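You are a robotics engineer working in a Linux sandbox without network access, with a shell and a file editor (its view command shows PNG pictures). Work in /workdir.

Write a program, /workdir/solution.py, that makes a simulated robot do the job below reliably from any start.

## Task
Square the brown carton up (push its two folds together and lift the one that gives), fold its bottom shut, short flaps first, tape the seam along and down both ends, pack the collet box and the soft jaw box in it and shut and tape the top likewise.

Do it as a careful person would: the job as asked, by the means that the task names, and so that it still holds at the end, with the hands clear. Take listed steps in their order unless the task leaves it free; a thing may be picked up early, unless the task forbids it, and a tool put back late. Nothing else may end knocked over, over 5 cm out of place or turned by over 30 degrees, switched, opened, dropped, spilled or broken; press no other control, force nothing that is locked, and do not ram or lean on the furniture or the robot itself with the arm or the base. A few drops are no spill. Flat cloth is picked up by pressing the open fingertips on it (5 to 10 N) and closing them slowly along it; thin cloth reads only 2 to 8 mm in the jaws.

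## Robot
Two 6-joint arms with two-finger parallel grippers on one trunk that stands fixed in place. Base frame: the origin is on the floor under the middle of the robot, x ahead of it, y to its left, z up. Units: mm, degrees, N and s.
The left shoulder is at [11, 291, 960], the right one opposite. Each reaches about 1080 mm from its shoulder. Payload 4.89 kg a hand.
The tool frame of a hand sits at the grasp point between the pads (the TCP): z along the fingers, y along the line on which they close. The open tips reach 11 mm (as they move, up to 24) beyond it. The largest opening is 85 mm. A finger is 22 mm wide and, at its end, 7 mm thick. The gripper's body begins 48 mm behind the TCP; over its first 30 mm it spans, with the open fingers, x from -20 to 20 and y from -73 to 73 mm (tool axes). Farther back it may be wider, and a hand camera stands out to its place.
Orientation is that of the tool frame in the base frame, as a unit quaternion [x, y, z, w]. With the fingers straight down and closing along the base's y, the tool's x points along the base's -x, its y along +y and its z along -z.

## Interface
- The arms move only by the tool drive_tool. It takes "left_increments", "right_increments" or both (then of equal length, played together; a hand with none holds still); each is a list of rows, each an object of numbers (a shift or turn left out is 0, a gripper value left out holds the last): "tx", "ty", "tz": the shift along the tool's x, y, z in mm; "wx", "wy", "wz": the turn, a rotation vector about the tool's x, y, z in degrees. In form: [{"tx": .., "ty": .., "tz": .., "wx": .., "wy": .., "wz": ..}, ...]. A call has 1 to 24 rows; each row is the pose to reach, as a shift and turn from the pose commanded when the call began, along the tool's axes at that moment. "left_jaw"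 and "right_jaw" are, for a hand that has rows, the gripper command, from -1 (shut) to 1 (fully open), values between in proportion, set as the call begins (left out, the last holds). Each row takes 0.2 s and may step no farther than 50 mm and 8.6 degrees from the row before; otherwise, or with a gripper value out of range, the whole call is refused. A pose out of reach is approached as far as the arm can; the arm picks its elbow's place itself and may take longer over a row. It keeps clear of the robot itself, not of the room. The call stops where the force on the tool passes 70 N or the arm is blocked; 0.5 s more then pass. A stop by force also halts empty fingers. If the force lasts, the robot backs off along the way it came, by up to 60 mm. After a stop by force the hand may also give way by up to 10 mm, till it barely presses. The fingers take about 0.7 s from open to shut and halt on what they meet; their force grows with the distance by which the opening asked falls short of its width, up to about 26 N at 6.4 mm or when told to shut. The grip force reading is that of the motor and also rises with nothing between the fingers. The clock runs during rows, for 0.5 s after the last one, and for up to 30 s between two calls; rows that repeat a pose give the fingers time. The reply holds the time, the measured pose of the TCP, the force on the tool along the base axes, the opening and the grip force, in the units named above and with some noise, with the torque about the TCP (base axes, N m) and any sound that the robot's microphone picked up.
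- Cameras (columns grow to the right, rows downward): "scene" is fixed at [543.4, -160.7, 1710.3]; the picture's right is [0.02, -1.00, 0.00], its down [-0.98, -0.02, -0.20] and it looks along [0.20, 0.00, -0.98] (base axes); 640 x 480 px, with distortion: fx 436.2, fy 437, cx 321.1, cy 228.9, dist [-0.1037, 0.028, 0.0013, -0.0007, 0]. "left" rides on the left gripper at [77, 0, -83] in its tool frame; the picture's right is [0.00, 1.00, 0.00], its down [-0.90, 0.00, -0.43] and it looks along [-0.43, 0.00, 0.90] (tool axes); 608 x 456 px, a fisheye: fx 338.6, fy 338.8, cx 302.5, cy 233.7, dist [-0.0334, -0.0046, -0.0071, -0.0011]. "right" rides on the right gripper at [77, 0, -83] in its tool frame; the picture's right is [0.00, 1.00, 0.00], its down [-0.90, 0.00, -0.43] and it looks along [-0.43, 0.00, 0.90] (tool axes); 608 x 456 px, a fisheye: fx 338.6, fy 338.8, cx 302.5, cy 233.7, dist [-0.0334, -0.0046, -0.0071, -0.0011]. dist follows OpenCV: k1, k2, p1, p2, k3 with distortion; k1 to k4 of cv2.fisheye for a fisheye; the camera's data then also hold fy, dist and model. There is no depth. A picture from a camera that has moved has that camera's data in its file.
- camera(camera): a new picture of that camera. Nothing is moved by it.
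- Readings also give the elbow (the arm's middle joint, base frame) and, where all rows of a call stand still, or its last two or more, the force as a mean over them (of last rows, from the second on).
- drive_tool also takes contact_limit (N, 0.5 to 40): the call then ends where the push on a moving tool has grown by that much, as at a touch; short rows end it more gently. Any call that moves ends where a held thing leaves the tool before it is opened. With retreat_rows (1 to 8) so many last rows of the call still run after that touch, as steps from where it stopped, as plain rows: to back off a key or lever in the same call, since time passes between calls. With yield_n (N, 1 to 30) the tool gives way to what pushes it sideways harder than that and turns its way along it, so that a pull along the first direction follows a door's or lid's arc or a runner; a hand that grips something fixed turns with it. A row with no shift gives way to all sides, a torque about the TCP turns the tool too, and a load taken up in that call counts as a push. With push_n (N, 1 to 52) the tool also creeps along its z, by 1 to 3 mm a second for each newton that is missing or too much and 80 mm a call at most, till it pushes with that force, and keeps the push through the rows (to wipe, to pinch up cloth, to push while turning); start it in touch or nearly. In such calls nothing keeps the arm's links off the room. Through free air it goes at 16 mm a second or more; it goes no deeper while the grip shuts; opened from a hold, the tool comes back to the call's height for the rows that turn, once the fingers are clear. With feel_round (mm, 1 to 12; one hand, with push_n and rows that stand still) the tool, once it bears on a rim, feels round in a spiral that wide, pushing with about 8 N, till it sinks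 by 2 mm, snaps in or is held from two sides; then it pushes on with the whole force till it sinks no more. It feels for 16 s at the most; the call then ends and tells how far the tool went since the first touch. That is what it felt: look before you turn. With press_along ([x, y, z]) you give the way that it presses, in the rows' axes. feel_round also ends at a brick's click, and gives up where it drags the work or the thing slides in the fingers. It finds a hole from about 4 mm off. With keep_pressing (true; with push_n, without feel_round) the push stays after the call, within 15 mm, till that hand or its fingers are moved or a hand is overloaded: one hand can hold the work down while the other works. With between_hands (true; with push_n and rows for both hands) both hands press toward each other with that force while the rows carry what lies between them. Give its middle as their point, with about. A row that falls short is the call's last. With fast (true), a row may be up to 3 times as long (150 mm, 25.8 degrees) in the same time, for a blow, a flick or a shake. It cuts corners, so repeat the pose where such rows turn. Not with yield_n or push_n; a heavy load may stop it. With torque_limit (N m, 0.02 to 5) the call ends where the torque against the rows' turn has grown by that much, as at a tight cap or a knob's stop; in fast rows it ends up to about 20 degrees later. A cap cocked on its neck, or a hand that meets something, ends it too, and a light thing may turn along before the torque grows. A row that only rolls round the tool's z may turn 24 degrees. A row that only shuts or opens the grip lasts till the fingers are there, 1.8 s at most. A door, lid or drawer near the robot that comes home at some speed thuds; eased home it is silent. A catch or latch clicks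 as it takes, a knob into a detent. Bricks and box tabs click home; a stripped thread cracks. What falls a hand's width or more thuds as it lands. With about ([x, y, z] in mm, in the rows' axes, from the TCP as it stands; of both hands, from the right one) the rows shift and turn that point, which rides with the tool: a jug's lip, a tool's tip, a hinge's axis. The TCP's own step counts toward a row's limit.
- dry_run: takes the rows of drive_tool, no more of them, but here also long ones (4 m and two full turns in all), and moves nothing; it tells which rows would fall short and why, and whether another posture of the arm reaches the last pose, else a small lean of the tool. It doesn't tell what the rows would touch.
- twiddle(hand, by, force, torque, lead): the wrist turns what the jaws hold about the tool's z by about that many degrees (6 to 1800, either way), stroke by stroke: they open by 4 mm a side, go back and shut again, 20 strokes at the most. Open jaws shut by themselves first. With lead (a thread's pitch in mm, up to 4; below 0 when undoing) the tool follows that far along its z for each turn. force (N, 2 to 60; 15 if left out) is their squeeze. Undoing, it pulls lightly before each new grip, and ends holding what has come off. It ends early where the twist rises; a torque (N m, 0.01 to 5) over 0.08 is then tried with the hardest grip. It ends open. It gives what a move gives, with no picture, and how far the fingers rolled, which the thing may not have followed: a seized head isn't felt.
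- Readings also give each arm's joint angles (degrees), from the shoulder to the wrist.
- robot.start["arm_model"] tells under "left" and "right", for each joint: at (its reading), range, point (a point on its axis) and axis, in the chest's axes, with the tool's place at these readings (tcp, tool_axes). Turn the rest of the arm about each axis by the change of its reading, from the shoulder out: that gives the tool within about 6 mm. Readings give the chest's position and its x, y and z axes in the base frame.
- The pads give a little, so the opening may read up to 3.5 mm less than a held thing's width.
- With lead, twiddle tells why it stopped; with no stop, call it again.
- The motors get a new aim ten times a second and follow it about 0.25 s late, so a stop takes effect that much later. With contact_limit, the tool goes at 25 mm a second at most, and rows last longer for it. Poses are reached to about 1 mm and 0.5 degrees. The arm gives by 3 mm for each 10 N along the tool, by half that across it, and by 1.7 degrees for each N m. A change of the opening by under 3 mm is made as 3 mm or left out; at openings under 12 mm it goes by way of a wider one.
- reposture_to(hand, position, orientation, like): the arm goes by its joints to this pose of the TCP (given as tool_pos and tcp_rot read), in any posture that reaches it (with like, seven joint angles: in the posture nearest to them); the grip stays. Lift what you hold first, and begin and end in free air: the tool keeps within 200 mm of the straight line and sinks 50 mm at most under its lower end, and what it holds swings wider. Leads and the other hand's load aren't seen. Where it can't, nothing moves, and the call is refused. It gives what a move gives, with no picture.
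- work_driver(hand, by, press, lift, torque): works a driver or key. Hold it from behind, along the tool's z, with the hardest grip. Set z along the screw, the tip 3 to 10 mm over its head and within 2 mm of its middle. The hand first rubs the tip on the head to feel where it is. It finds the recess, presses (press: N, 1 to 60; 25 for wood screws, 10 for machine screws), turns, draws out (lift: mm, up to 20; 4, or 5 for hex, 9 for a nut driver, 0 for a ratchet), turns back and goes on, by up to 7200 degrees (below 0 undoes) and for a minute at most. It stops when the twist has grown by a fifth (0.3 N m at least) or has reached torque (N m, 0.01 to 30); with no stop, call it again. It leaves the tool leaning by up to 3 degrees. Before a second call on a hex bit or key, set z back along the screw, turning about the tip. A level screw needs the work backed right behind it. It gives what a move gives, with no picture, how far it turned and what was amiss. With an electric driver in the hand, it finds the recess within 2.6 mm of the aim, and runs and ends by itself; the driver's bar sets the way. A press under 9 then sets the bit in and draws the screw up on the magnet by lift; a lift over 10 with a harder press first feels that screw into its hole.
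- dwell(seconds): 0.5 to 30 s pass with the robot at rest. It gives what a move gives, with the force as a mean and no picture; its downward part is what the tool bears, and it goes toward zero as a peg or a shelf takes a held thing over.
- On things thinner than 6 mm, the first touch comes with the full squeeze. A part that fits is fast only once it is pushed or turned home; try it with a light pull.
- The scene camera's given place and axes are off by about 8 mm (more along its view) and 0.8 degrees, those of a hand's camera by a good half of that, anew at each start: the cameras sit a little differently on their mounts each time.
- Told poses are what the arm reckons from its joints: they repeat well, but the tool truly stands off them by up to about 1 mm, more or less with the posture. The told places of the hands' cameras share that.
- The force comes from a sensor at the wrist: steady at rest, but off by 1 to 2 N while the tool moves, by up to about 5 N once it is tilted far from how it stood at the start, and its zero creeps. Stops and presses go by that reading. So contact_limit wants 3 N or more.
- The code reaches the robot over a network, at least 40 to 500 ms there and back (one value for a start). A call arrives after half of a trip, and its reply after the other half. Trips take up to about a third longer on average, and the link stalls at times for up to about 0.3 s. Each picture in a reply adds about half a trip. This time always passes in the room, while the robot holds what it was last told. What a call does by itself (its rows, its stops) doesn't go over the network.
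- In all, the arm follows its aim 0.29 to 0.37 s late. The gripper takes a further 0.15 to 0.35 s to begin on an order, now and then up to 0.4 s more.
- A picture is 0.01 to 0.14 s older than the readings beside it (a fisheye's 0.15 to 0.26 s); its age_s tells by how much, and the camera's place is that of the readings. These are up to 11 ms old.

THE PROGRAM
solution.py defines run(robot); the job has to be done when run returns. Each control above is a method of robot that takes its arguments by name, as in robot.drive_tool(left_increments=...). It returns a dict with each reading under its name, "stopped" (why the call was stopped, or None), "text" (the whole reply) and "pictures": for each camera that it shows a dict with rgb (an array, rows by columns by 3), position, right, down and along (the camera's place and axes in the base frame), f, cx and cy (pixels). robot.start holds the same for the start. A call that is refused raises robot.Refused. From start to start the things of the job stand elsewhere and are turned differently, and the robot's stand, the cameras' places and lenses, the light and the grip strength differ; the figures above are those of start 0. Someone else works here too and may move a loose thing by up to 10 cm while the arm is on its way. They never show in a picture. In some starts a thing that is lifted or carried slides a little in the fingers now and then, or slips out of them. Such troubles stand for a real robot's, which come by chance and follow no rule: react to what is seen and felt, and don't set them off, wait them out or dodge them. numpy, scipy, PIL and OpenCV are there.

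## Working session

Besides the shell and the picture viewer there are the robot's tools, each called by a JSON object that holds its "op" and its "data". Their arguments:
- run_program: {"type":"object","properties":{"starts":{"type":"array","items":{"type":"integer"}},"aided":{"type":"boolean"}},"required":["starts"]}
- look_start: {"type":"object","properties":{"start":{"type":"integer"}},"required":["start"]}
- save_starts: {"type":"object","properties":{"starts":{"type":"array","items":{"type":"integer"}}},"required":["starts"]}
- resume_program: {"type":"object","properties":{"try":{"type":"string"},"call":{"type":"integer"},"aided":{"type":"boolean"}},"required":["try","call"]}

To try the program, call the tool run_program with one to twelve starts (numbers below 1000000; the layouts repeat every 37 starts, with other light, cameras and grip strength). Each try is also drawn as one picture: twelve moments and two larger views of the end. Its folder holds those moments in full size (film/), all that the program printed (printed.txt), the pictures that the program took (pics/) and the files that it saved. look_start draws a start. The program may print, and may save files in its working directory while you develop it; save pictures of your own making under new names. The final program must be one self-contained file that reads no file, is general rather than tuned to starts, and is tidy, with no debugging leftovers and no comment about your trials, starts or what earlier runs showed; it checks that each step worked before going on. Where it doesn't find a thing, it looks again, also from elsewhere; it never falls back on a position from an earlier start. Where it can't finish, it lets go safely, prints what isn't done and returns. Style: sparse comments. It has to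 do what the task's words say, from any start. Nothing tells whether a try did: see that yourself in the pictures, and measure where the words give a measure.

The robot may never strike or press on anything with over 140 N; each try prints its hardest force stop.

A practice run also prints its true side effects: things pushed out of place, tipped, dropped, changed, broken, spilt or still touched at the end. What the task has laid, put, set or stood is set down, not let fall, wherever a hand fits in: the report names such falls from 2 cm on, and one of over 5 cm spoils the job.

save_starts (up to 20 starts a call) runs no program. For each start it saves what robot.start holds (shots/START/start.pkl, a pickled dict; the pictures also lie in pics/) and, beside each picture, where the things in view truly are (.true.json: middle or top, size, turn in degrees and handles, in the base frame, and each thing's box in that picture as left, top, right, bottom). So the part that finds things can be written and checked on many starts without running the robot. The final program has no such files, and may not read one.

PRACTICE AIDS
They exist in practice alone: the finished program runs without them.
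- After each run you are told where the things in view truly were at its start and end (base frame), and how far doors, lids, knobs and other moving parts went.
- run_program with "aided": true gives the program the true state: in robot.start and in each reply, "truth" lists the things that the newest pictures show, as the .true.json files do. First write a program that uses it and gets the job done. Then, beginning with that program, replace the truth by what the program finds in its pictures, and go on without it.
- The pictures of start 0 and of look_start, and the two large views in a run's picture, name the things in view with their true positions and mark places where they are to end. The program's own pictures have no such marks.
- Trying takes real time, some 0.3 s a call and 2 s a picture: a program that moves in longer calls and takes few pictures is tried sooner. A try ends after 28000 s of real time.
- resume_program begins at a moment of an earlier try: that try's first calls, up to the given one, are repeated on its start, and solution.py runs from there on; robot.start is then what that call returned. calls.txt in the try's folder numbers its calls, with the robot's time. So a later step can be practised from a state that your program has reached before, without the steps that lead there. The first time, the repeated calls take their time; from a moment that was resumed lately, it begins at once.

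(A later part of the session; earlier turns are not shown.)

```bash
cd /workdir; cat dev/base.py
```

```text
import re

import numpy as np
import cv2
from scipy.spatial.transform import Rotation

UP = np.array([0., 0., 1.])
HANDS = ('left', 'right')
TIP = 23.5          # shut fingertips beyond the TCP


class Trouble(Exception):
    pass


# ---------------------------------------------------------------- geometry

def unit(v):
    v = np.asarray(v, float)
    return v / np.linalg.norm(v)


def cosd(a):
    return np.cos(np.radians(a))


def sind(a):
    return np.sin(np.radians(a))


def heading(yaw):
    return np.array([cosd(yaw), sind(yaw), 0.])


def wrap(angle, period=360):
    return (angle + period / 2) % period - period / 2


def turn(axis, angle):
    return Rotation.from_rotvec(unit(axis) * np.radians(angle)).as_matrix()


def axes(z, x):
    z = unit(z)
    x = unit(x - z * (x @ z))
    return np.column_stack([x, np.cross(z, x), z])


def leaning(side, lean):
    """Tool axes with the wrist leaning toward `side` and the camera on that side."""
    return axes(-UP * cosd(lean) - side * sind(lean), side * cosd(lean) - UP * sind(lean))


def placed(point, R, offset):
    """The pose that puts the tool point `offset` at `point`."""
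    return np.asarray(point, float) - R @ np.asarray(offset, float), R


def shifted(pose, by):
    return pose[0] + by, pose[1]


def compose(A, B):
    return A[0] + A[1] @ B[0], A[1] @ B[1]


def inverse(A):
    return -A[1].T @ A[0], A[1].T


def backed(pose, by):
    return pose[0] - pose[1][:, 2] * by, pose[1]


def angle_between(A, B):
    return np.degrees(Rotation.from_matrix(A.T @ B).magnitude())


# ---------------------------------------------------------------- kinematics

MIRROR = np.diag([1., -1., 1.])
SHOULDER = np.array([60., -420., 960.])
UPPER, FORE, SIDE, WRIST, HAND = 425., 392., 134., 100., 242.
LIMITS = np.array([[-170, 170], [-95, 112], [2, 164], [-66, 273], [0, 170], [-175, 175]], float)


def solve(hand, pose):
    """Joint angles, the stretch from shoulder to wrist, and the points of the arm."""
    p, R = pose
    if hand == 'left':
        p, R = MIRROR @ p, MIRROR @ R @ MIRROR
    z = R[:, 2]
    w = p - HAND * z - SHOULDER
    q1 = np.arctan2(w[1], w[0]) - np.arcsin(min(1., SIDE / np.hypot(w[0], w[1])))
    out = np.array([np.cos(q1), np.sin(q1), 0.])
    side = np.cross(UP, out)
    link = unit(np.cross(z, side) + 1e-9)
    w1 = w - WRIST * link
    stretch = np.hypot(w1 @ out, w1[2])
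    q3 = np.arccos(np.clip((stretch ** 2 - UPPER ** 2 - FORE ** 2) / (2 * UPPER * FORE), -1, 1))
    q2 = np.arctan2(w1 @ out, w1[2]) - np.arctan2(FORE * np.sin(q3), UPPER + FORE * np.cos(q3))
    q4 = q2 + q3 + np.pi / 2 - np.arctan2(link @ out, link[2])
    q5 = np.arccos(np.clip(z @ side, -1, 1))
    q6 = np.arctan2(R[:, 0] @ np.cross(link, z), -R[:, 0] @ link)
    q = np.degrees([q1, q2, q3, q4, q5, q6])
    q[3] = wrap(q[3] - 103.5) + 103.5
    elbow = UPPER * (out * np.sin(q2) + UP * np.cos(q2))
    points = SHOULDER + np.array([138 * side, elbow + 138 * side, elbow + 7 * side, w1 - 127 * side,
                                  w1, w, w + WRIST * z, w + HAND * z])
    return q, stretch, points @ MIRROR if hand == 'left' else points


def tool_axes(hand, q):
    out = heading(q[0])
    side = np.cross(UP, out)
    pitch = q[1] + q[2] + 90 - q[3]
    link = out * sind(pitch) + UP * cosd(pitch)
    z = cosd(q[4]) * side + sind(q[4]) * np.cross(side, link)
    R = axes(z, -cosd(q[5]) * link + sind(q[5]) * np.cross(link, z))
    return MIRROR @ R @ MIRROR if hand == 'left' else R


def slack(hand, pose):
    """Positive where the arm reaches the pose; about degrees or mm to spare."""
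    q, stretch, _ = solve(hand, pose)
    return min((q - LIMITS[:, 0]).min(), (LIMITS[:, 1] - q).min(), q[4] - 8, UPPER + FORE - 2 - stretch)


def swing(hand, start, goal):
    """A straight path whose turn follows the joints, so that none passes its end."""
    qa, qb = solve(hand, start)[0], solve(hand, goal)[0]
    n = int(max(np.abs(qb - qa)[3:].max() / 12, angle_between(start[1], goal[1]) / 12)) + 1
    return [(start[0] + (goal[0] - start[0]) * s, tool_axes(hand, qa + (qb - qa) * s))
            for s in np.arange(1, n) / n] + [goal]


# ---------------------------------------------------------------- the arms

class Arms:
    def __init__(self, robot):
        self.robot = robot
        self.read = dict(robot.start)
        self.aim = {h: self.pose(h) for h in HANDS}
        self.zero = {h: np.zeros(3) for h in HANDS}
        self.heard = ''

    def pose(self, hand):
        return (np.array(self.read[hand + '_tool_pos'], float),
                Rotation.from_quat(self.read[hand + '_tcp_rot']).as_matrix())

    def point(self, hand, offset):
        p, R = self.pose(hand)
        return p + R @ np.asarray(offset, float)

    def force(self, hand):
        return np.array(self.read[hand + '_force'], float) - self.zero[hand]

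    def width(self, hand):
        return float(self.read[hand + '_width'])

    def wait(self, seconds=.5):
        self.read.update(self.robot.dwell(seconds=seconds))

    def tare(self, *hands):
        self.wait()
        for h in hands:
            self.zero[h] = np.array(self.read[h + '_force'], float)

    def picture(self, camera):
        self.read.update(self.robot.camera(camera=camera))
        return self.read['pictures'][camera]

    def rows(self, paths, step, twist):
        at = dict(self.aim)
        rows = {h: [] for h in paths}
        for i in range(max(len(p) for p in paths.values())):
            to = {h: p[min(i, len(p) - 1)] for h, p in paths.items()}
            n = max(max(np.linalg.norm(to[h][0] - at[h][0]) / step, angle_between(at[h][1], to[h][1]) / twist)
                    for h in paths)
            n = int(n - 1e-6) + 1
            for h in paths:
                spin = Rotation.from_matrix(at[h][1].T @ to[h][1]).as_rotvec()
                rows[h] += [(at[h][0] + (to[h][0] - at[h][0]) * s, at[h][1] @ Rotation.from_rotvec(spin * s).as_matrix())
                            for s in np.arange(1, n + 1) / n]
                at[h] = to[h]
        return rows

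    def move(self, left=None, right=None, step=30., twist=7., jaws=None, carrying=(), **options):
        """Drives through poses; jaws are openings in mm. False if a touch, or the loss of what is carried, ended it."""
        paths = {h: p if isinstance(p, list) else [p] for h, p in zip(HANDS, (left, right)) if p is not None}
        rows = self.rows(paths, step, twist)
        while any(rows.values()):
            call = dict(options)
            for h in rows:
                p0, R0 = self.aim[h]
                call[h + '_increments'] = [
                    dict(zip(('tx', 'ty', 'tz', 'wx', 'wy', 'wz'), map(float, [
                        *(R0.T @ (p - p0)), *Rotation.from_matrix(R0.T @ R).as_rotvec(degrees=True)])))
                    for p, R in rows[h][:24]]
                if jaws and h in jaws:
                    call[h + '_jaw'] = float(np.clip(jaws[h] / 42.5 - 1, -1, 1))
            reply = self.robot.drive_tool(**call)
            self.read.update(reply)
            self.heard += ' ' + (reply.get('heard') or '')
            DEBUG(self, reply)
            if reply['stopped']:
                self.settle(*HANDS)
                lost = 'left the tool' in reply['stopped']
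                if 'as much as was asked' in reply['stopped'] or lost and any(h + ' hand' in reply['stopped'] for h in carrying):
                    return False
                if not lost:
                    raise Trouble('a move was stopped')
                done = max(int(re.search(r'row (\d+)', reply['stopped']).group(1)) - 1, 0)
                rows = self.rows({h: rows[h][done:] for h in rows}, step, twist)
                continue
            for h in rows:
                self.aim[h], rows[h] = rows[h][:24][-1], rows[h][24:]
                if any(key.startswith(h + ' hand') for key in reply):
                    miss = np.linalg.norm(self.pose(h)[0] - self.aim[h][0]) + angle_between(self.pose(h)[1], self.aim[h][1])
                    if miss > 10:
                        self.settle(h)
                        raise Trouble(f'the {h} arm fell short')
        return True

    def settle(self, *hands):
        self.aim.update({h: self.pose(h) for h in hands})

    def grip(self, rows=3, **jaws):
        self.move(jaws=jaws, **{h: [self.aim[h]] * rows for h in jaws})

    def travel(self, height, jaws=None, carrying=(), **goals):
        """Up to `height`, across and down to the goals."""
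        paths = {}
        self.settle(*goals)
        for h, goal in goals.items():
            start = self.aim[h]
            a = shifted(start, UP * max(0., height - start[0][2]))
            b = shifted(goal, UP * max(0., height - goal[0][2]))
            paths[h] = a, swing(h, a, b), goal
        n = max(len(p[1]) for p in paths.values())
        paths = {h: [a] + [mid[(i * len(mid)) // n] for i in range(n)] + [goal] for h, (a, mid, goal) in paths.items()}
        return self.move(jaws=jaws, step=45., twist=8., carrying=carrying, **paths)
```

```bash
cd /workdir; cat dev/job.py
```

```text
# ---------------------------------------------------------------- the job

class Job:
    def __init__(self, robot):
        self.arms = Arms(robot)
        self.mounts = {camera: np.zeros(6) for camera in ('scene',) + HANDS}
        self.table = self.leaflet = self.spot = None
        self.boxes, self.packed = {}, []
        self.gun = self.gun_home = self.gun_grip = None
        self.xy, self.yaw, self.corner, self.height = None, 0., 2., None
        self.upper, self.lower = np.zeros(4), np.zeros(4)

    # ------------------------------------------------------------ looking

    def view(self, camera):
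        return View(camera, self.arms.picture(camera), self.mounts)

    def view_from(self, hand, pose, height=CLEAR - 30):
        self.arms.travel(height, jaws={hand: 85}, **{hand: pose})
        self.arms.wait()
        return self.view(hand)

    def go_home(self, *hands):
        away = [h for h in hands if np.linalg.norm(self.arms.aim[h][0] - HOME[h][0]) > 10]
        if away:
            self.arms.travel(CLEAR, jaws={h: 85 for h in away}, **{h: HOME[h] for h in away})

    def search(self, finder, what, hands):
        """Looks from above, then with the hands from several places."""
        self.go_home(*hands)
        found = finder(self.view('scene'))
        for hand in hands:
            spots = ((950, -400), (900, -150), (700, -250)) if hand == 'right' else ((600, 250), (550, 0), (750, 50))
            for spot in spots:
                if found is None:
                    self.go_home(*(h for h in HANDS if h != hand))
                    found = finder(self.view_from(hand, above(hand, spot, 200, 330)))
        if found is None:
            raise Trouble(f'the {what} is not in sight')
        return found

    def calibrate(self):
        """Finds the cameras' true mounts from views of the flat carton."""
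        self.go_home(*HANDS)
        for _ in range(3):
            guess = self.search(find_flat, 'carton', HANDS)
            middle = guess[:2] + heading(guess[2])[:2] * WIDE
            views = []
            for hand, yaws in (('left', (135, 225, 315)), ('right', (225, 135, 45))):
                views += [self.view_from(hand, above(hand, middle, yaw, 190)) for yaw in yaws]
                self.go_home(hand)
            views.append(self.view('scene'))
            pose, agree, against = fit(views, flat_carton, guess, [50, 50, 20], 'brown', cameras=tuple(self.mounts))
            LOG(self, 'calibrate', pose, agree, against)
            if agree > 300 and against < .06:
                self.xy, self.yaw = pose[:2], pose[2]
                return views[-1]
            self.mounts.update({camera: np.zeros(6) for camera in self.mounts})
        raise Trouble('the views of the carton disagree')

    def survey(self):
        scene = self.calibrate()
        outlines = find_table(scene)
        self.table, self.leaflet = outlines or self.search(find_table, 'table', HANDS)
        for name in BOXES:
            self.boxes[name] = find_box(scene, name) or self.search(lambda v: find_box(v, name), name, HANDS)
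        self.gun = find_gun(scene)
        if self.gun is None:
            self.gun = self.search(find_gun, 'tape gun', ('right',))
        self.go_home(*HANDS)
        self.spot = self.work_spot()
        LOG(self, 'survey', self.spot, self.gun)

    def from_leaflet(self, point):
        return 1e3 if self.leaflet is None else -inside(self.leaflet, point)

    def work_spot(self):
        a, v = level(WORK_YAW)[:2, :2].T
        gun = np.array([compose(lying_gun(*self.gun), (np.array([x, y, 0.]), np.eye(3)))[0][:2]
                        for x, y in ((-150, 8), (-80, 8), (0, -50), (38, -64), (76, -50), (141, 40))])

        def cost(p):
            beside = (gun - p)[np.abs((gun - p) @ v) < 140] @ a
            lacks = (135 - inside(self.table, p), 245 - self.from_leaflet(p), 300 - beside.min(initial=1e3),
                     np.linalg.norm(p + a * 150 - SHOULDER[:2]) - 800)
            return np.linalg.norm(p - BEST_SPOT) + np.maximum(lacks, 0) @ [12, 6, 6, 3]
        return min((BEST_SPOT + a * i + v * j for i in range(-160, 61, 10) for j in range(-200, 101, 5)), key=cost)

    # ------------------------------------------------------------ the boxes

    def see_box(self, name):
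        for attempt in range(3):
            found = find_box(self.view_from('left', above('left', self.boxes[name][0], 225 - 45 * attempt, 170)), name)
            if found:
                self.boxes[name] = found
                return
            self.boxes[name] = self.search(lambda v: find_box(v, name), name, HANDS)
        raise Trouble(f'the {name} is not seen from near')

    def take_box(self, name):
        """Lifts a box by its middle, a little off the table. Returns the hand's pose where it took it."""
        arms = self.arms
        for _ in range(4):
            self.see_box(name)
            (x, y, yaw), size = self.boxes[name]
            grips = [upright(np.array([x, y, TABLE + size[2] - 3]) - heading(way) * 8, way) for way in (yaw, yaw + 180)]
            grip = max(grips, key=lambda g: min(slack('left', g), 25) + min(self.from_leaflet(g[0] + g[1][:, 0] * 100), 50))
            arms.travel(TABLE + 110, jaws={'left': size[1] + 16}, left=backed(grip, 40))
            if arms.move(left=grip, step=10, contact_limit=6):
                arms.grip(5, left=0)
                arms.move(left=backed(grip, 48), step=15)
                if abs(arms.width('left') - size[1] + 1.5) < 5:
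                    return grip
                arms.move(left=grip, step=6, contact_limit=5)
                arms.grip(left=85)
            arms.move(left=backed(grip, 90))
        raise Trouble(f'the {name} could not be taken')

    def set_down(self, hand, pose, opening):
        """Lowers what the hand holds till it bears, lets go and backs off."""
        arms = self.arms
        arms.move(step=4, contact_limit=4, **{hand: shifted(pose, -UP * 8)})
        arms.grip(4, **{hand: opening})

    def aside(self, point):
        """How far a box at this point would stay clear of the carton's and the hands' room."""
        a, v = level(WORK_YAW)[:2, :2].T
        d = point - self.spot
        start, goal = self.xy + heading(self.yaw)[:2] * WIDE, self.spot + a * WIDE
        swept = min(np.linalg.norm(point - start - (goal - start) * s) for s in np.linspace(0, 1, 8))
        return min(np.linalg.norm(d) - 260, max(-385 - d @ a, abs(d @ v) - 135), swept - 265)

    def parking_spot(self, name):
        a, v = level(WORK_YAW)[:2, :2].T
        other = next(pose[:2] for n, (pose, _) in self.boxes.items() if n != name)

        def cost(p):
            lacks = (70 - inside(self.table, p), 70 - inside(self.table, p + v * 100), 115 - self.from_leaflet(p),
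                     125 - np.linalg.norm(p - other), 15 - self.aside(p), 10 - slack('left', upright([*p, TABLE + 40], 180)))
            return np.linalg.norm(p - self.boxes[name][0][:2]) + np.maximum(lacks, 0) @ [40, 10, 20, 20, 15, 40]
        return min((self.spot + a * i + v * j for i in range(-520, -150, 15) for j in range(-150, 400, 15)), key=cost)

    def park_box(self, name):
        """Sets a box aside, carrying it low and round the leaflet."""
        v = heading(WORK_YAW + 90)
        spot = self.parking_spot(name)
        for _ in range(4):
            grip = self.take_box(name)
            size = self.boxes[name][1]
            down = upright([*(spot + v[:2] * 8), grip[0][2]], WORK_YAW - 90)
            front = 1e4 if self.leaflet is None else (self.leaflet[:, 0] @ v[:2]).min() - 140
            via = [shifted(pose, v * min(front - pose[0] @ v, 0) + UP * 48) for pose in (grip, down)]
            if self.arms.move(left=via[:1] + swing('left', *via) + [backed(down, 48), backed(down, 12)], step=35, twist=8, carrying=['left']):
                self.set_down('left', down, size[1] + 16)
            self.boxes[name] = np.array([*self.arms.aim['left'][0][:2], WORK_YAW - 90]), size
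            self.arms.move(left=backed(self.arms.aim['left'], 70))
            self.see_box(name)
            LOG(self, 'parked', name, self.boxes[name][0], spot)
            if self.aside(self.boxes[name][0][:2]) > min(self.aside(spot) - 15, 0):
                return
        raise Trouble(f'the {name} stays in the way')

    # ------------------------------------------------------------ the flat carton

    def see_flat(self):
        for attempt in range(3):
            middle = self.xy + heading(self.yaw)[:2] * WIDE
            found = find_flat(self.view_from('right', above('right', middle, 225 - 45 * attempt, 230)))
            if found is not None:
                self.xy, self.yaw = found[:2], found[2]
                return
            found = self.search(find_flat, 'carton', HANDS)
            self.xy, self.yaw = found[:2], found[2]
        raise Trouble('the flat carton is not seen from near')

    def slide_flat(self):
        """Drags the flat carton to the work spot under the right fingertips."""
        arms = self.arms
        self.go_home('left')
        for _ in range(5):
            self.see_flat()
            spin = wrap(WORK_YAW - self.yaw)
            LOG(self, 'flat', self.xy, self.yaw)
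            if np.linalg.norm(self.xy - self.spot) < 15 and abs(spin) < 5:
                return
            spin = np.clip(spin, -90, 90)
            start, goal = self.xy + heading(self.yaw)[:2] * WIDE, self.spot + heading(WORK_YAW)[:2] * WIDE
            way = min((self.yaw + 90 * k for k in (1, 3)), key=lambda w: abs(wrap(w + spin / 2 - 190)))
            arms.travel(TABLE + 110, jaws={'right': 85}, right=upright([*start, TABLE + 40], way))
            arms.move(right=upright([*start, TABLE + 12], way), step=4, contact_limit=4)
            z = arms.aim['right'][0][2] - 3
            arms.move(right=[upright([*(start + (goal - start) * s), z], way + spin * t)
                             for s, t in ((0, 0), (.7, .2), (1, .6), (1, 1))], step=15, twist=4)
            SAY(self, 'dragged')
            arms.move(right=backed(arms.aim['right'], 60))
        raise Trouble('the flat carton does not come to the work spot')

    def make_room(self):
        for name in sorted(BOXES, key=lambda n: -self.aside(self.boxes[n][0][:2])):
            if self.aside(self.boxes[name][0][:2]) < 0:
                self.park_box(name)
        self.slide_flat()

    # ------------------------------------------------------------ the opened carton

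    def centre(self):
        return np.array([*self.xy, TABLE + self.height])

    def top(self):
        if self.height == ON_SIDE:
            return TABLE + 2 * ON_SIDE
        return TABLE + self.height + HIGH + FLAP * max(cosd(self.upper).max(), 0)

    def carton_model(self, p):
        if self.height == ON_SIDE:
            middle = p[:2] - heading(p[2])[:2] * WIDE * cosd(p[3])
            return lying_carton(*middle, *p[2:4], upper=p[4:], lower=self.lower)
        return carton_blocks(np.array([p[0], p[1], TABLE + self.height]), level(p[2]), p[3], p[4:], self.lower)

    def end_views(self, hands):
        over = self.top() + 45
        poses = {}
        for h in hands:
            out = SIDES[h] * heading(self.yaw)
            options = [(np.array([*self.xy, over]) + out * (175 - 5 * k), leaning(out, 12 - k)) for k in range(13)]
            poses[h] = next((pose for pose in options if slack(h, pose) > 6), options[-1])
        self.arms.travel(over, jaws={h: 85 for h in hands}, **poses)
        self.arms.wait()
        return [self.view(h) for h in hands]

    def see_carton(self, hands=HANDS):
        for attempt in range(3):
            views = self.end_views(hands)
            guess, spread = np.array([*self.xy, self.yaw, self.corner, *self.upper]), [40, 40, 15, 8, 12, 12, 12, 12]
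            enough = 30 * len(views)
            p, agree, against = fit(views, self.carton_model, guess, spread, 'brown')
            if agree < enough or against > .15:
                tries = [fit(views, self.carton_model, guess + [i, j, 0, 0, 0, 0, 0, 0], spread, 'brown', spacing=20.)
                         for i in range(-80, 81, 40) for j in range(-80, 81, 40)]
                p = max(tries, key=lambda t: t[1] * (1 - t[2]))[0]
                p, agree, against = fit(views, self.carton_model, [*p[:3], *guess[3:]], spread, 'brown')
            LOG(self, 'carton', p, agree, against)
            if agree >= enough and against <= .25:
                moved = np.linalg.norm(p[:2] - self.xy)
                self.xy, self.yaw, self.corner, self.upper = p[:2], p[2], p[3], p[4:]
                if moved < 60:
                    return views
        raise Trouble('the carton is not where it was left')

    def square(self):
        arms = self.arms
        foot, a = np.array([*self.xy, TABLE]), heading(self.yaw)

        def left(s, h, lean=0.):
            return placed(foot + a * s + UP * (h + 22 * sind(lean)), leaning(-a, lean), [-11, 0, TIP])

        def right(s, h):
            return placed(foot + a * s + UP * h, leaning(a, 0), [-11, 0, TIP])

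        def on_arc(angle, squeeze=0.):
            radius = np.interp(angle, (45, 73), (140, 126))
            return right(99 + radius * cosd(angle) - squeeze, radius * sind(angle) - 8 * max(cosd(angle), 0))

        arms.travel(TABLE + 150, jaws={'left': 0, 'right': 0}, left=left(-111, 18), right=right(251, 18))
        if not arms.move(left=left(-111, 3), right=right(251, 2), step=4, contact_limit=5):
            raise Trouble('a fingertip met something beside the carton')
        arms.move(left=[left(-104, 3)] + [left(-86, 3)] * 2, right=[right(243, 2)] + [right(225, 2)] * 2, step=5)
        SAY(self, 'squeezed')
        lift = ((6, 14, 0), (9, 12, 0), (13, 8, 0), (20, 4, 0), (30, 2, 0), (40, 0, 10), (50, 0, 25), (60, 0, 40),
                (70, 0, 50), (80, 0, 50), (90, 0, 50), (105, 0, 50), (120, 0, 50))
        for part in (lift[:2], lift[2:5], lift[5:9], lift[9:]):
            arms.move(left=[left(-LONG + squeeze, 3, lean) for _, squeeze, lean in part],
                      right=[on_arc(angle, squeeze) for angle, squeeze, _ in part], step=7)
            SAY(self, part[-1][0])
        arms.move(right=on_arc(125), step=6)
        SAY(self, 125)
        arms.wait(SET_TIME)
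        SAY(self, 'held')
        arms.move(right=[on_arc(angle) for angle in (110, 95, 85)], step=12)
        SAY(self, 'released')
        arms.move(left=[left(-130, 3, 50), left(-200, 30, 50)], right=[right(140, 130), right(160, 190)], step=12)
        SAY(self, 'leftoff')
        self.height, self.corner = ON_SIDE, 87.
        self.see_carton()

    def handle(self, yaw, turning):
        """Takes the carton between the hands, turns its near side up if asked, and sets it on the work spot."""
        arms = self.arms
        swung = -55. if turning else -15.
        start, first = self.centre(), self.yaw
        arms.travel(start[2] + 110, jaws={h: 60 for h in HANDS}, **pinch(start, first, swung, 45))
        arms.tare(*HANDS)
        arms.move(step=8, **paths([pinch(start, first, swung, gap) for gap in (8, 3, -2, -2)]))
        SAY(self, 'pinched')
        height = self.height
        if turning:
            height = ON_SIDE if height != ON_SIDE else ON_BOTTOM if self.lower.any() else ON_FLAPS
        goal = np.array([*self.spot, TABLE + height])
        top = TABLE + (155 if turning else height + 12)
        steps = [pinch(np.array([*(self.xy + (self.spot - self.xy) * s), top]), first + (yaw - first) * s,
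                       swung + 90 * s * turning, -2) for s in np.linspace(0, 1, 16 if turning else 6)]
        swung += 90 * turning
        held = arms.move(step=14, twist=6, carrying=HANDS, **paths(steps + [pinch(goal + UP * 8, yaw, swung, -2)]))
        SAY(self, 'carried')
        arms.move(step=4, **pinch(goal - UP, yaw, swung, -2))
        SAY(self, 'down')
        arms.move(step=8, **paths([pinch(goal, yaw, swung, gap) for gap in (6, 30)]))
        arms.move(**pinch(goal + UP * 50, yaw, -15, 40))
        if turning and height == ON_SIDE:
            self.upper, self.lower = self.lower, self.upper
        self.xy, self.yaw, self.height = self.spot, yaw, height
        self.see_carton()

    def stand_up(self):
        self.handle(TURN_YAW, False)
        self.handle(TURN_YAW, True)
        self.handle(WORK_YAW, False)

    def turn_over(self):
        self.handle(TURN_YAW, False)
        self.handle(TURN_YAW, True)
        self.handle(TURN_YAW, True)
        self.handle(WORK_YAW, False)

    # ------------------------------------------------------------ the flaps

    def at_short_flaps(self, fold, gap=0.):
        a, lean = heading(self.yaw), np.interp(fold, (110, 165), (25, 10))
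        return {h: on_flap(self.centre() + s * a * (LONG + BOARD / 2) + UP * (HIGH - 3.5), s * a, fold,
                           leaning(s * a, lean), gap=gap) for h, s in SIDES.items()}

    def at_long_flaps(self, fold, gap=0., radius=52., face=1):
        a, v = heading(self.yaw), heading(self.yaw + 90)
        return {h: on_flap(self.centre() - s * v * (WIDE + BOARD / 2) + UP * (HIGH + .5), -s * v, fold,
                           leaning(s * a, 30), radius, gap, face) for h, s in SIDES.items()}

    def bend_flaps(self, at, folds, **options):
        """Bends two flaps through the folds, lets the creases take a set, and goes back the same way."""
        arms = self.arms
        steps = [at(fold) for fold in folds]
        arms.travel(self.centre()[2] + ON_FLAPS + 45, jaws={h: 0 for h in HANDS}, **at(folds[0], 20))
        bent = arms.move(step=8, **paths(steps), **options)
        SAY(self, f'bent {bent}')
        if bent:
            arms.wait(SET_TIME)
        reached = int(np.argmin([np.linalg.norm(step['left'][0] - arms.aim['left'][0]) for step in steps]))
        back = [fold for fold in folds[:reached][::-2] if abs(fold) >= .4 * abs(folds[reached])] or folds[:1]
        arms.move(step=15, **paths([at(fold) for fold in back] + [at(back[-1], 25)]))
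        SAY(self, 'off')
        return bent

    def tuck(self):
        """The right hand holds both short flaps down while the left creases the far flap over them."""
        arms = self.arms
        a, v = heading(self.yaw), heading(self.yaw + 90)
        hold = upright(self.centre() - v * 35 + UP * (HIGH + 7), self.yaw - 90)
        corner = self.centre() + v * (WIDE + BOARD / 2) - a * (LONG - 11) + UP * HIGH

        def on_corner(fold):
            way = UP * cosd(fold) - v * sind(fold)
            return corner + way * 60, axes(a * cosd(40) - way * sind(40), -a * sind(40) - way * cosd(40))

        first = self.upper[2]
        arms.travel(self.centre()[2] + ON_FLAPS + 45, jaws={'left': 50, 'right': 85},
                    left=backed(on_corner(first), 50), right=backed(hold, 50))
        arms.move(left=on_corner(first), right=hold, step=8)
        arms.grip(4, left=0)
        SAY(self, f"pinched {arms.width('left')}")
        arms.move(left=[on_corner(fold) for fold in np.linspace(first, 63, 14)], step=10)
        SAY(self, 'rolled')
        arms.move(right=backed(hold, 110))
        arms.wait(SET_TIME)
        SAY(self, 'held')
        arms.move(left=[on_corner(fold) for fold in (55, 45, 35)], step=10)
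        arms.grip(left=30)
        arms.move(left=backed(on_corner(35), 55), step=15)
        SAY(self, 'tucked')
        self.upper[2] = 33

    def fold_long_flaps(self):
        first = int(min(self.upper[::2]) // 10 * 10)
        return self.bend_flaps(self.at_long_flaps, range(first, 91, 10), contact_limit=16)

    def shut(self, short_fold):
        self.bend_flaps(self.at_short_flaps, range(0, short_fold + 1, short_fold // 15))
        self.upper[1::2] = .58 * short_fold
        self.see_carton()
        for attempt in range(3):
            if attempt or .58 * short_fold < 85:
                self.tuck()
                self.see_carton()
            folded = self.fold_long_flaps()
            if folded:
                self.upper = np.array([52, 89, 52, 89.])
            self.see_carton()
            if folded:
                return
        raise Trouble('the long flaps jam')

    def fold_bottom(self):
        self.shut(150)

    def fold_top(self):
        self.shut(120)

    # ------------------------------------------------------------ packing

    def splay(self):
        self.bend_flaps(lambda fold, gap=0.: self.at_long_flaps(fold, gap, 58., -1), range(0, -51, -10))
        self.upper[::2] = -27
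        self.see_carton()

    def put_in(self, name, along):
        """Sets a box down crosswise in the carton, tilted a little to keep the knuckles off the end."""
        arms = self.arms
        size = self.boxes[name][1]
        self.take_box(name)
        self.see_carton(('right',))
        self.go_home('right')
        a, v = heading(self.yaw), heading(self.yaw + 90)
        R = turn(v, -12 * np.sign(along)) @ leaning(-v, 0)
        middle = self.centre() + a * along + v * 6 + UP * (size[2] / 2 - FLOOR + 5)
        down = placed(middle, R, [8, 0, size[2] / 2 - 3])
        over = shifted(down, UP * (FLOOR + ON_FLAPS + 15))
        if arms.travel(over[0][2], left=over, carrying=['left']):
            SAY(self, 'over')
            if arms.move(left=shifted(down, UP * 10), step=8, contact_limit=8, carrying=['left']):
                SAY(self, 'near')
                self.set_down('left', down, size[1] + 14)
                SAY(self, f"down {arms.aim['left'][0] - down[0]}")
        arms.move(left=over, step=20)
        SAY(self, 'out')

    def pack(self):
        self.splay()
        for name, along in (('collet box', -34), ('soft jaw box', 36)):
            self.put_in(name, along)
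        self.see_carton()

    # ------------------------------------------------------------ the tape gun

    def see_gun(self):
        for attempt in range(3):
            found = find_gun(self.view_from('right', above('right', self.gun, 200 + 25 * attempt, 200)))
            if found is not None:
                self.gun = found
                LOG(self, 'gun', found, truth(self.arms).get('red tape gun', {}).get('centre'), truth(self.arms).get('red tape gun', {}).get('yaw'))
                return
            self.gun = self.search(find_gun, 'tape gun', ('right',))
        raise Trouble('the tape gun is not seen from near')

    def grip_handle(self, grip):
        arms = self.arms
        arms.travel(TABLE + 130, jaws={'right': 70}, right=shifted(grip, UP * 50))
        if arms.move(right=grip, step=10, contact_limit=6):
            arms.grip(5, right=0)
            if abs(arms.width('right') - HANDLE) < 5:
                return True
        self.leave_handle()
        return False

    def leave_handle(self):
        self.arms.grip(right=70)
        self.arms.move(right=shifted(backed(self.arms.aim['right'], 25), UP * 50))

    def slide_gun(self, goal):
        """Slides the gun on the table by the end of its handle, which the hand reaches from farther off."""
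        end = compose(lying_gun(*self.gun), END_GRIP)
        skew = next((s for s in range(0, 41, 4) if slack('right', (end[0], level(-s) @ end[1])) > 8), 40)
        start = end[0], level(-skew) @ end[1]
        if self.grip_handle(start):
            self.arms.move(right=compose(lying_gun(*goal), END_GRIP), step=12, twist=3)
            self.leave_handle()
            self.gun = np.array(goal, float)

    def within_reach(self, grip, spare, spread):
        """The pose of the gun, near its home, where the hand reaches this grip."""
        def cost(change):
            pose = self.gun_home + change
            lacks = spare - slack('right', compose(lying_gun(*pose), grip)), 70 - inside(self.table, pose)
            return np.linalg.norm(change / spread) + np.maximum(lacks, 0).sum()
        return self.gun_home + min((np.array([x, y, spin], float) for x in range(-160, 1, 10) for y in (-30, 0, 30)
                                    for spin in range(-40, 1, 4)), key=cost)

    def gun_path(self, lying):
        """From just off the table to upright beside the carton."""
        a = heading(WORK_YAW)
        lifted = shifted(lying, UP * 60)
        ready = compose(gun_upright(np.array([*self.spot, TABLE + 150]) + a * 220, -a, 128), TAPING_GRIP)
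        return [lifted] + swing('right', lifted, ready)

    def see_grip(self):
        """Measures how the gun sits in the hand, from its red hub."""
        view, hand = self.view('right'), self.arms.pose('right')

        def hub(p):
            return blocks(disc(compose(hand, inverse(handle_grip(*p[:3]))), HUB + [0, p[3], 0], HUB_RADIUS, .1))
        p, agree, against = max((fit([view], hub, [GRIP_ALONG, GRIP_LEAN + droop, 1, 2], [10, 10, .7, 4], 'red', None, spacing=8.)
                                 for droop in (2, 12)), key=lambda f: f[1])
        LOG(self, 'grip', p, agree, against)
        keep(self.arms, 'grip', view.data)
        self.gun_grip = handle_grip(*p[:3])
        return agree > 12 and abs(p[0] - GRIP_ALONG) < 20 and abs(p[1] - GRIP_LEAN) < 16

    def take_gun(self):
        arms = self.arms
        for _ in range(6):
            self.see_gun()
            if self.gun_home is None:
                self.gun_home = self.gun
            grip = compose(lying_gun(*self.gun), TAPING_GRIP)
            if slack('right', grip) < 10:
                self.slide_gun(self.within_reach(TAPING_GRIP, 25, [50, 50, 30]))
            elif self.grip_handle(grip):
                if arms.move(right=self.gun_path(grip), step=35, twist=8, carrying=['right']):
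                    arms.wait()
                    if self.see_grip():
                        return
                    self.lay_gun_down()
        raise Trouble('the tape gun could not be taken')

    def lay_gun_down(self):
        arms = self.arms
        lying = compose(lying_gun(*self.gun), self.gun_grip)
        if arms.move(right=self.gun_path(lying)[::-1] + [shifted(lying, UP * 30)], step=35, twist=8, carrying=['right']):
            arms.move(right=shifted(lying, -UP * 6), step=5, contact_limit=5)
            SAY(self, f"laid {arms.aim['right'][0] - lying[0]}")
        self.leave_handle()

    def return_gun(self):
        for _ in range(3):
            self.see_gun()
            goal = self.within_reach(END_GRIP, 8, [30, 30, 24])
            if np.linalg.norm(self.gun[:2] - goal[:2]) < 15 and abs(wrap(self.gun[2] - goal[2])) < 5:
                return
            self.slide_gun(goal)
        raise Trouble('the tape gun is not back in its place')

    # ------------------------------------------------------------ taping

    def tape(self):
        self.take_gun()
        self.see_carton(('left',))
        self.run_tape()
        self.lay_gun_down()
        self.upper[:] = 90
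        for view in self.see_carton():
            keep(self.arms, 'taped', view.data)

    def run_tape(self):
        """Rolls tape up the right end, along the seam and down the left end, and cuts it there."""
        arms = self.arms
        a, v = heading(self.yaw), heading(self.yaw + 90)
        top = self.centre() + UP * ON_BOTTOM
        both = placed(top - a * 65 - UP * 4, leaning(-a, 25), [11, 0, 18])
        far = placed(top - a * 40 + v * 58 - UP * 5, leaning(v, 40), [11, 0, TIP])

        def gun(along, height, angle):
            return compose(gun_upright(top + a * along + UP * height, -a, angle), self.gun_grip)

        def roller():
            return level(self.yaw).T @ (compose(arms.pose('right'), compose(inverse(self.gun_grip), (ROLLER, np.eye(3))))[0] - top)

        def roll(*points, step=8):
            arms.heard = ''
            if not arms.move(right=[gun(*p) for p in points], step=step, twist=5, carrying=['right']):
                raise Trouble('the tape gun slipped out')
            SAY(self, f"{np.array(points[-1])} {roller()} w{arms.width('right')} {arms.heard}")

        def bear_on_end(side, height, angle, hold):
            """Feels for an end wall and presses the roller on it. Returns where to keep the roller."""
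            arms.tare('right')
            if arms.move(right=gun(side * 102, height, angle), step=8, contact_limit=4):
                raise Trouble('the roller did not meet the end of the carton')
            wall = roller()[0]
            for depth in (3.5, 4.7, 6):
                arms.move(left=hold, right=gun(wall - side * depth, height, angle), step=3)
                SAY(self, f'wall {wall:.1f} {depth}')
                if side * arms.force('right') @ a > 4:
                    break
            return wall, wall - side * depth

        arms.travel(top[2] + 90, jaws={'left': 62}, left=shifted(both, UP * 55))
        arms.tare('left')
        arms.move(left=both, step=6)
        roll((135, -60, 135), step=20)
        wall, x = bear_on_end(1, -60, 135, both)
        roll((x, -10, 135))
        roll((wall - 2.5, -3, 110), (wall - 3.5, 4, 90), (wall - 7, 8, 75), (wall - 13, 9, 68), (80, 8, 66), (45, 8, 66))

        off, over = shifted(both, UP * 50 - a * 30), shifted(far, UP * 45 - a * 30)
        arms.move(left=[shifted(both, UP * 30), off] + swing('left', off, over) + [shifted(far, UP * 30)], jaws={'left': 0})
        arms.tare('left')
        arms.move(left=far, right=gun(45, 8, 66), step=8)
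        roll((0, 8, 62), (-50, 8, 55), (wall - 214, 8, 45))
        roll((wall - 229, 9, 40), (wall - 238, 2, 32), (wall - 238, -7, 24))
        wall, x = bear_on_end(-1, -7, 24, far)
        roll((x, -56, 24))

        for angle, gap in ((56, .5), (60, -1), (63, -2)):
            roll((wall - gap, -45, 44), (wall - gap, -45, angle))
            if 'snap' in arms.heard:
                break
        arms.move(left=shifted(far, UP * 25), step=10)
        roll((-150, -45, 50), (-150, 45, 55), (0, 45, 75), (220, 45, 128), step=35)

    def finish(self):
        self.return_gun()
        self.go_home(*HANDS)
```

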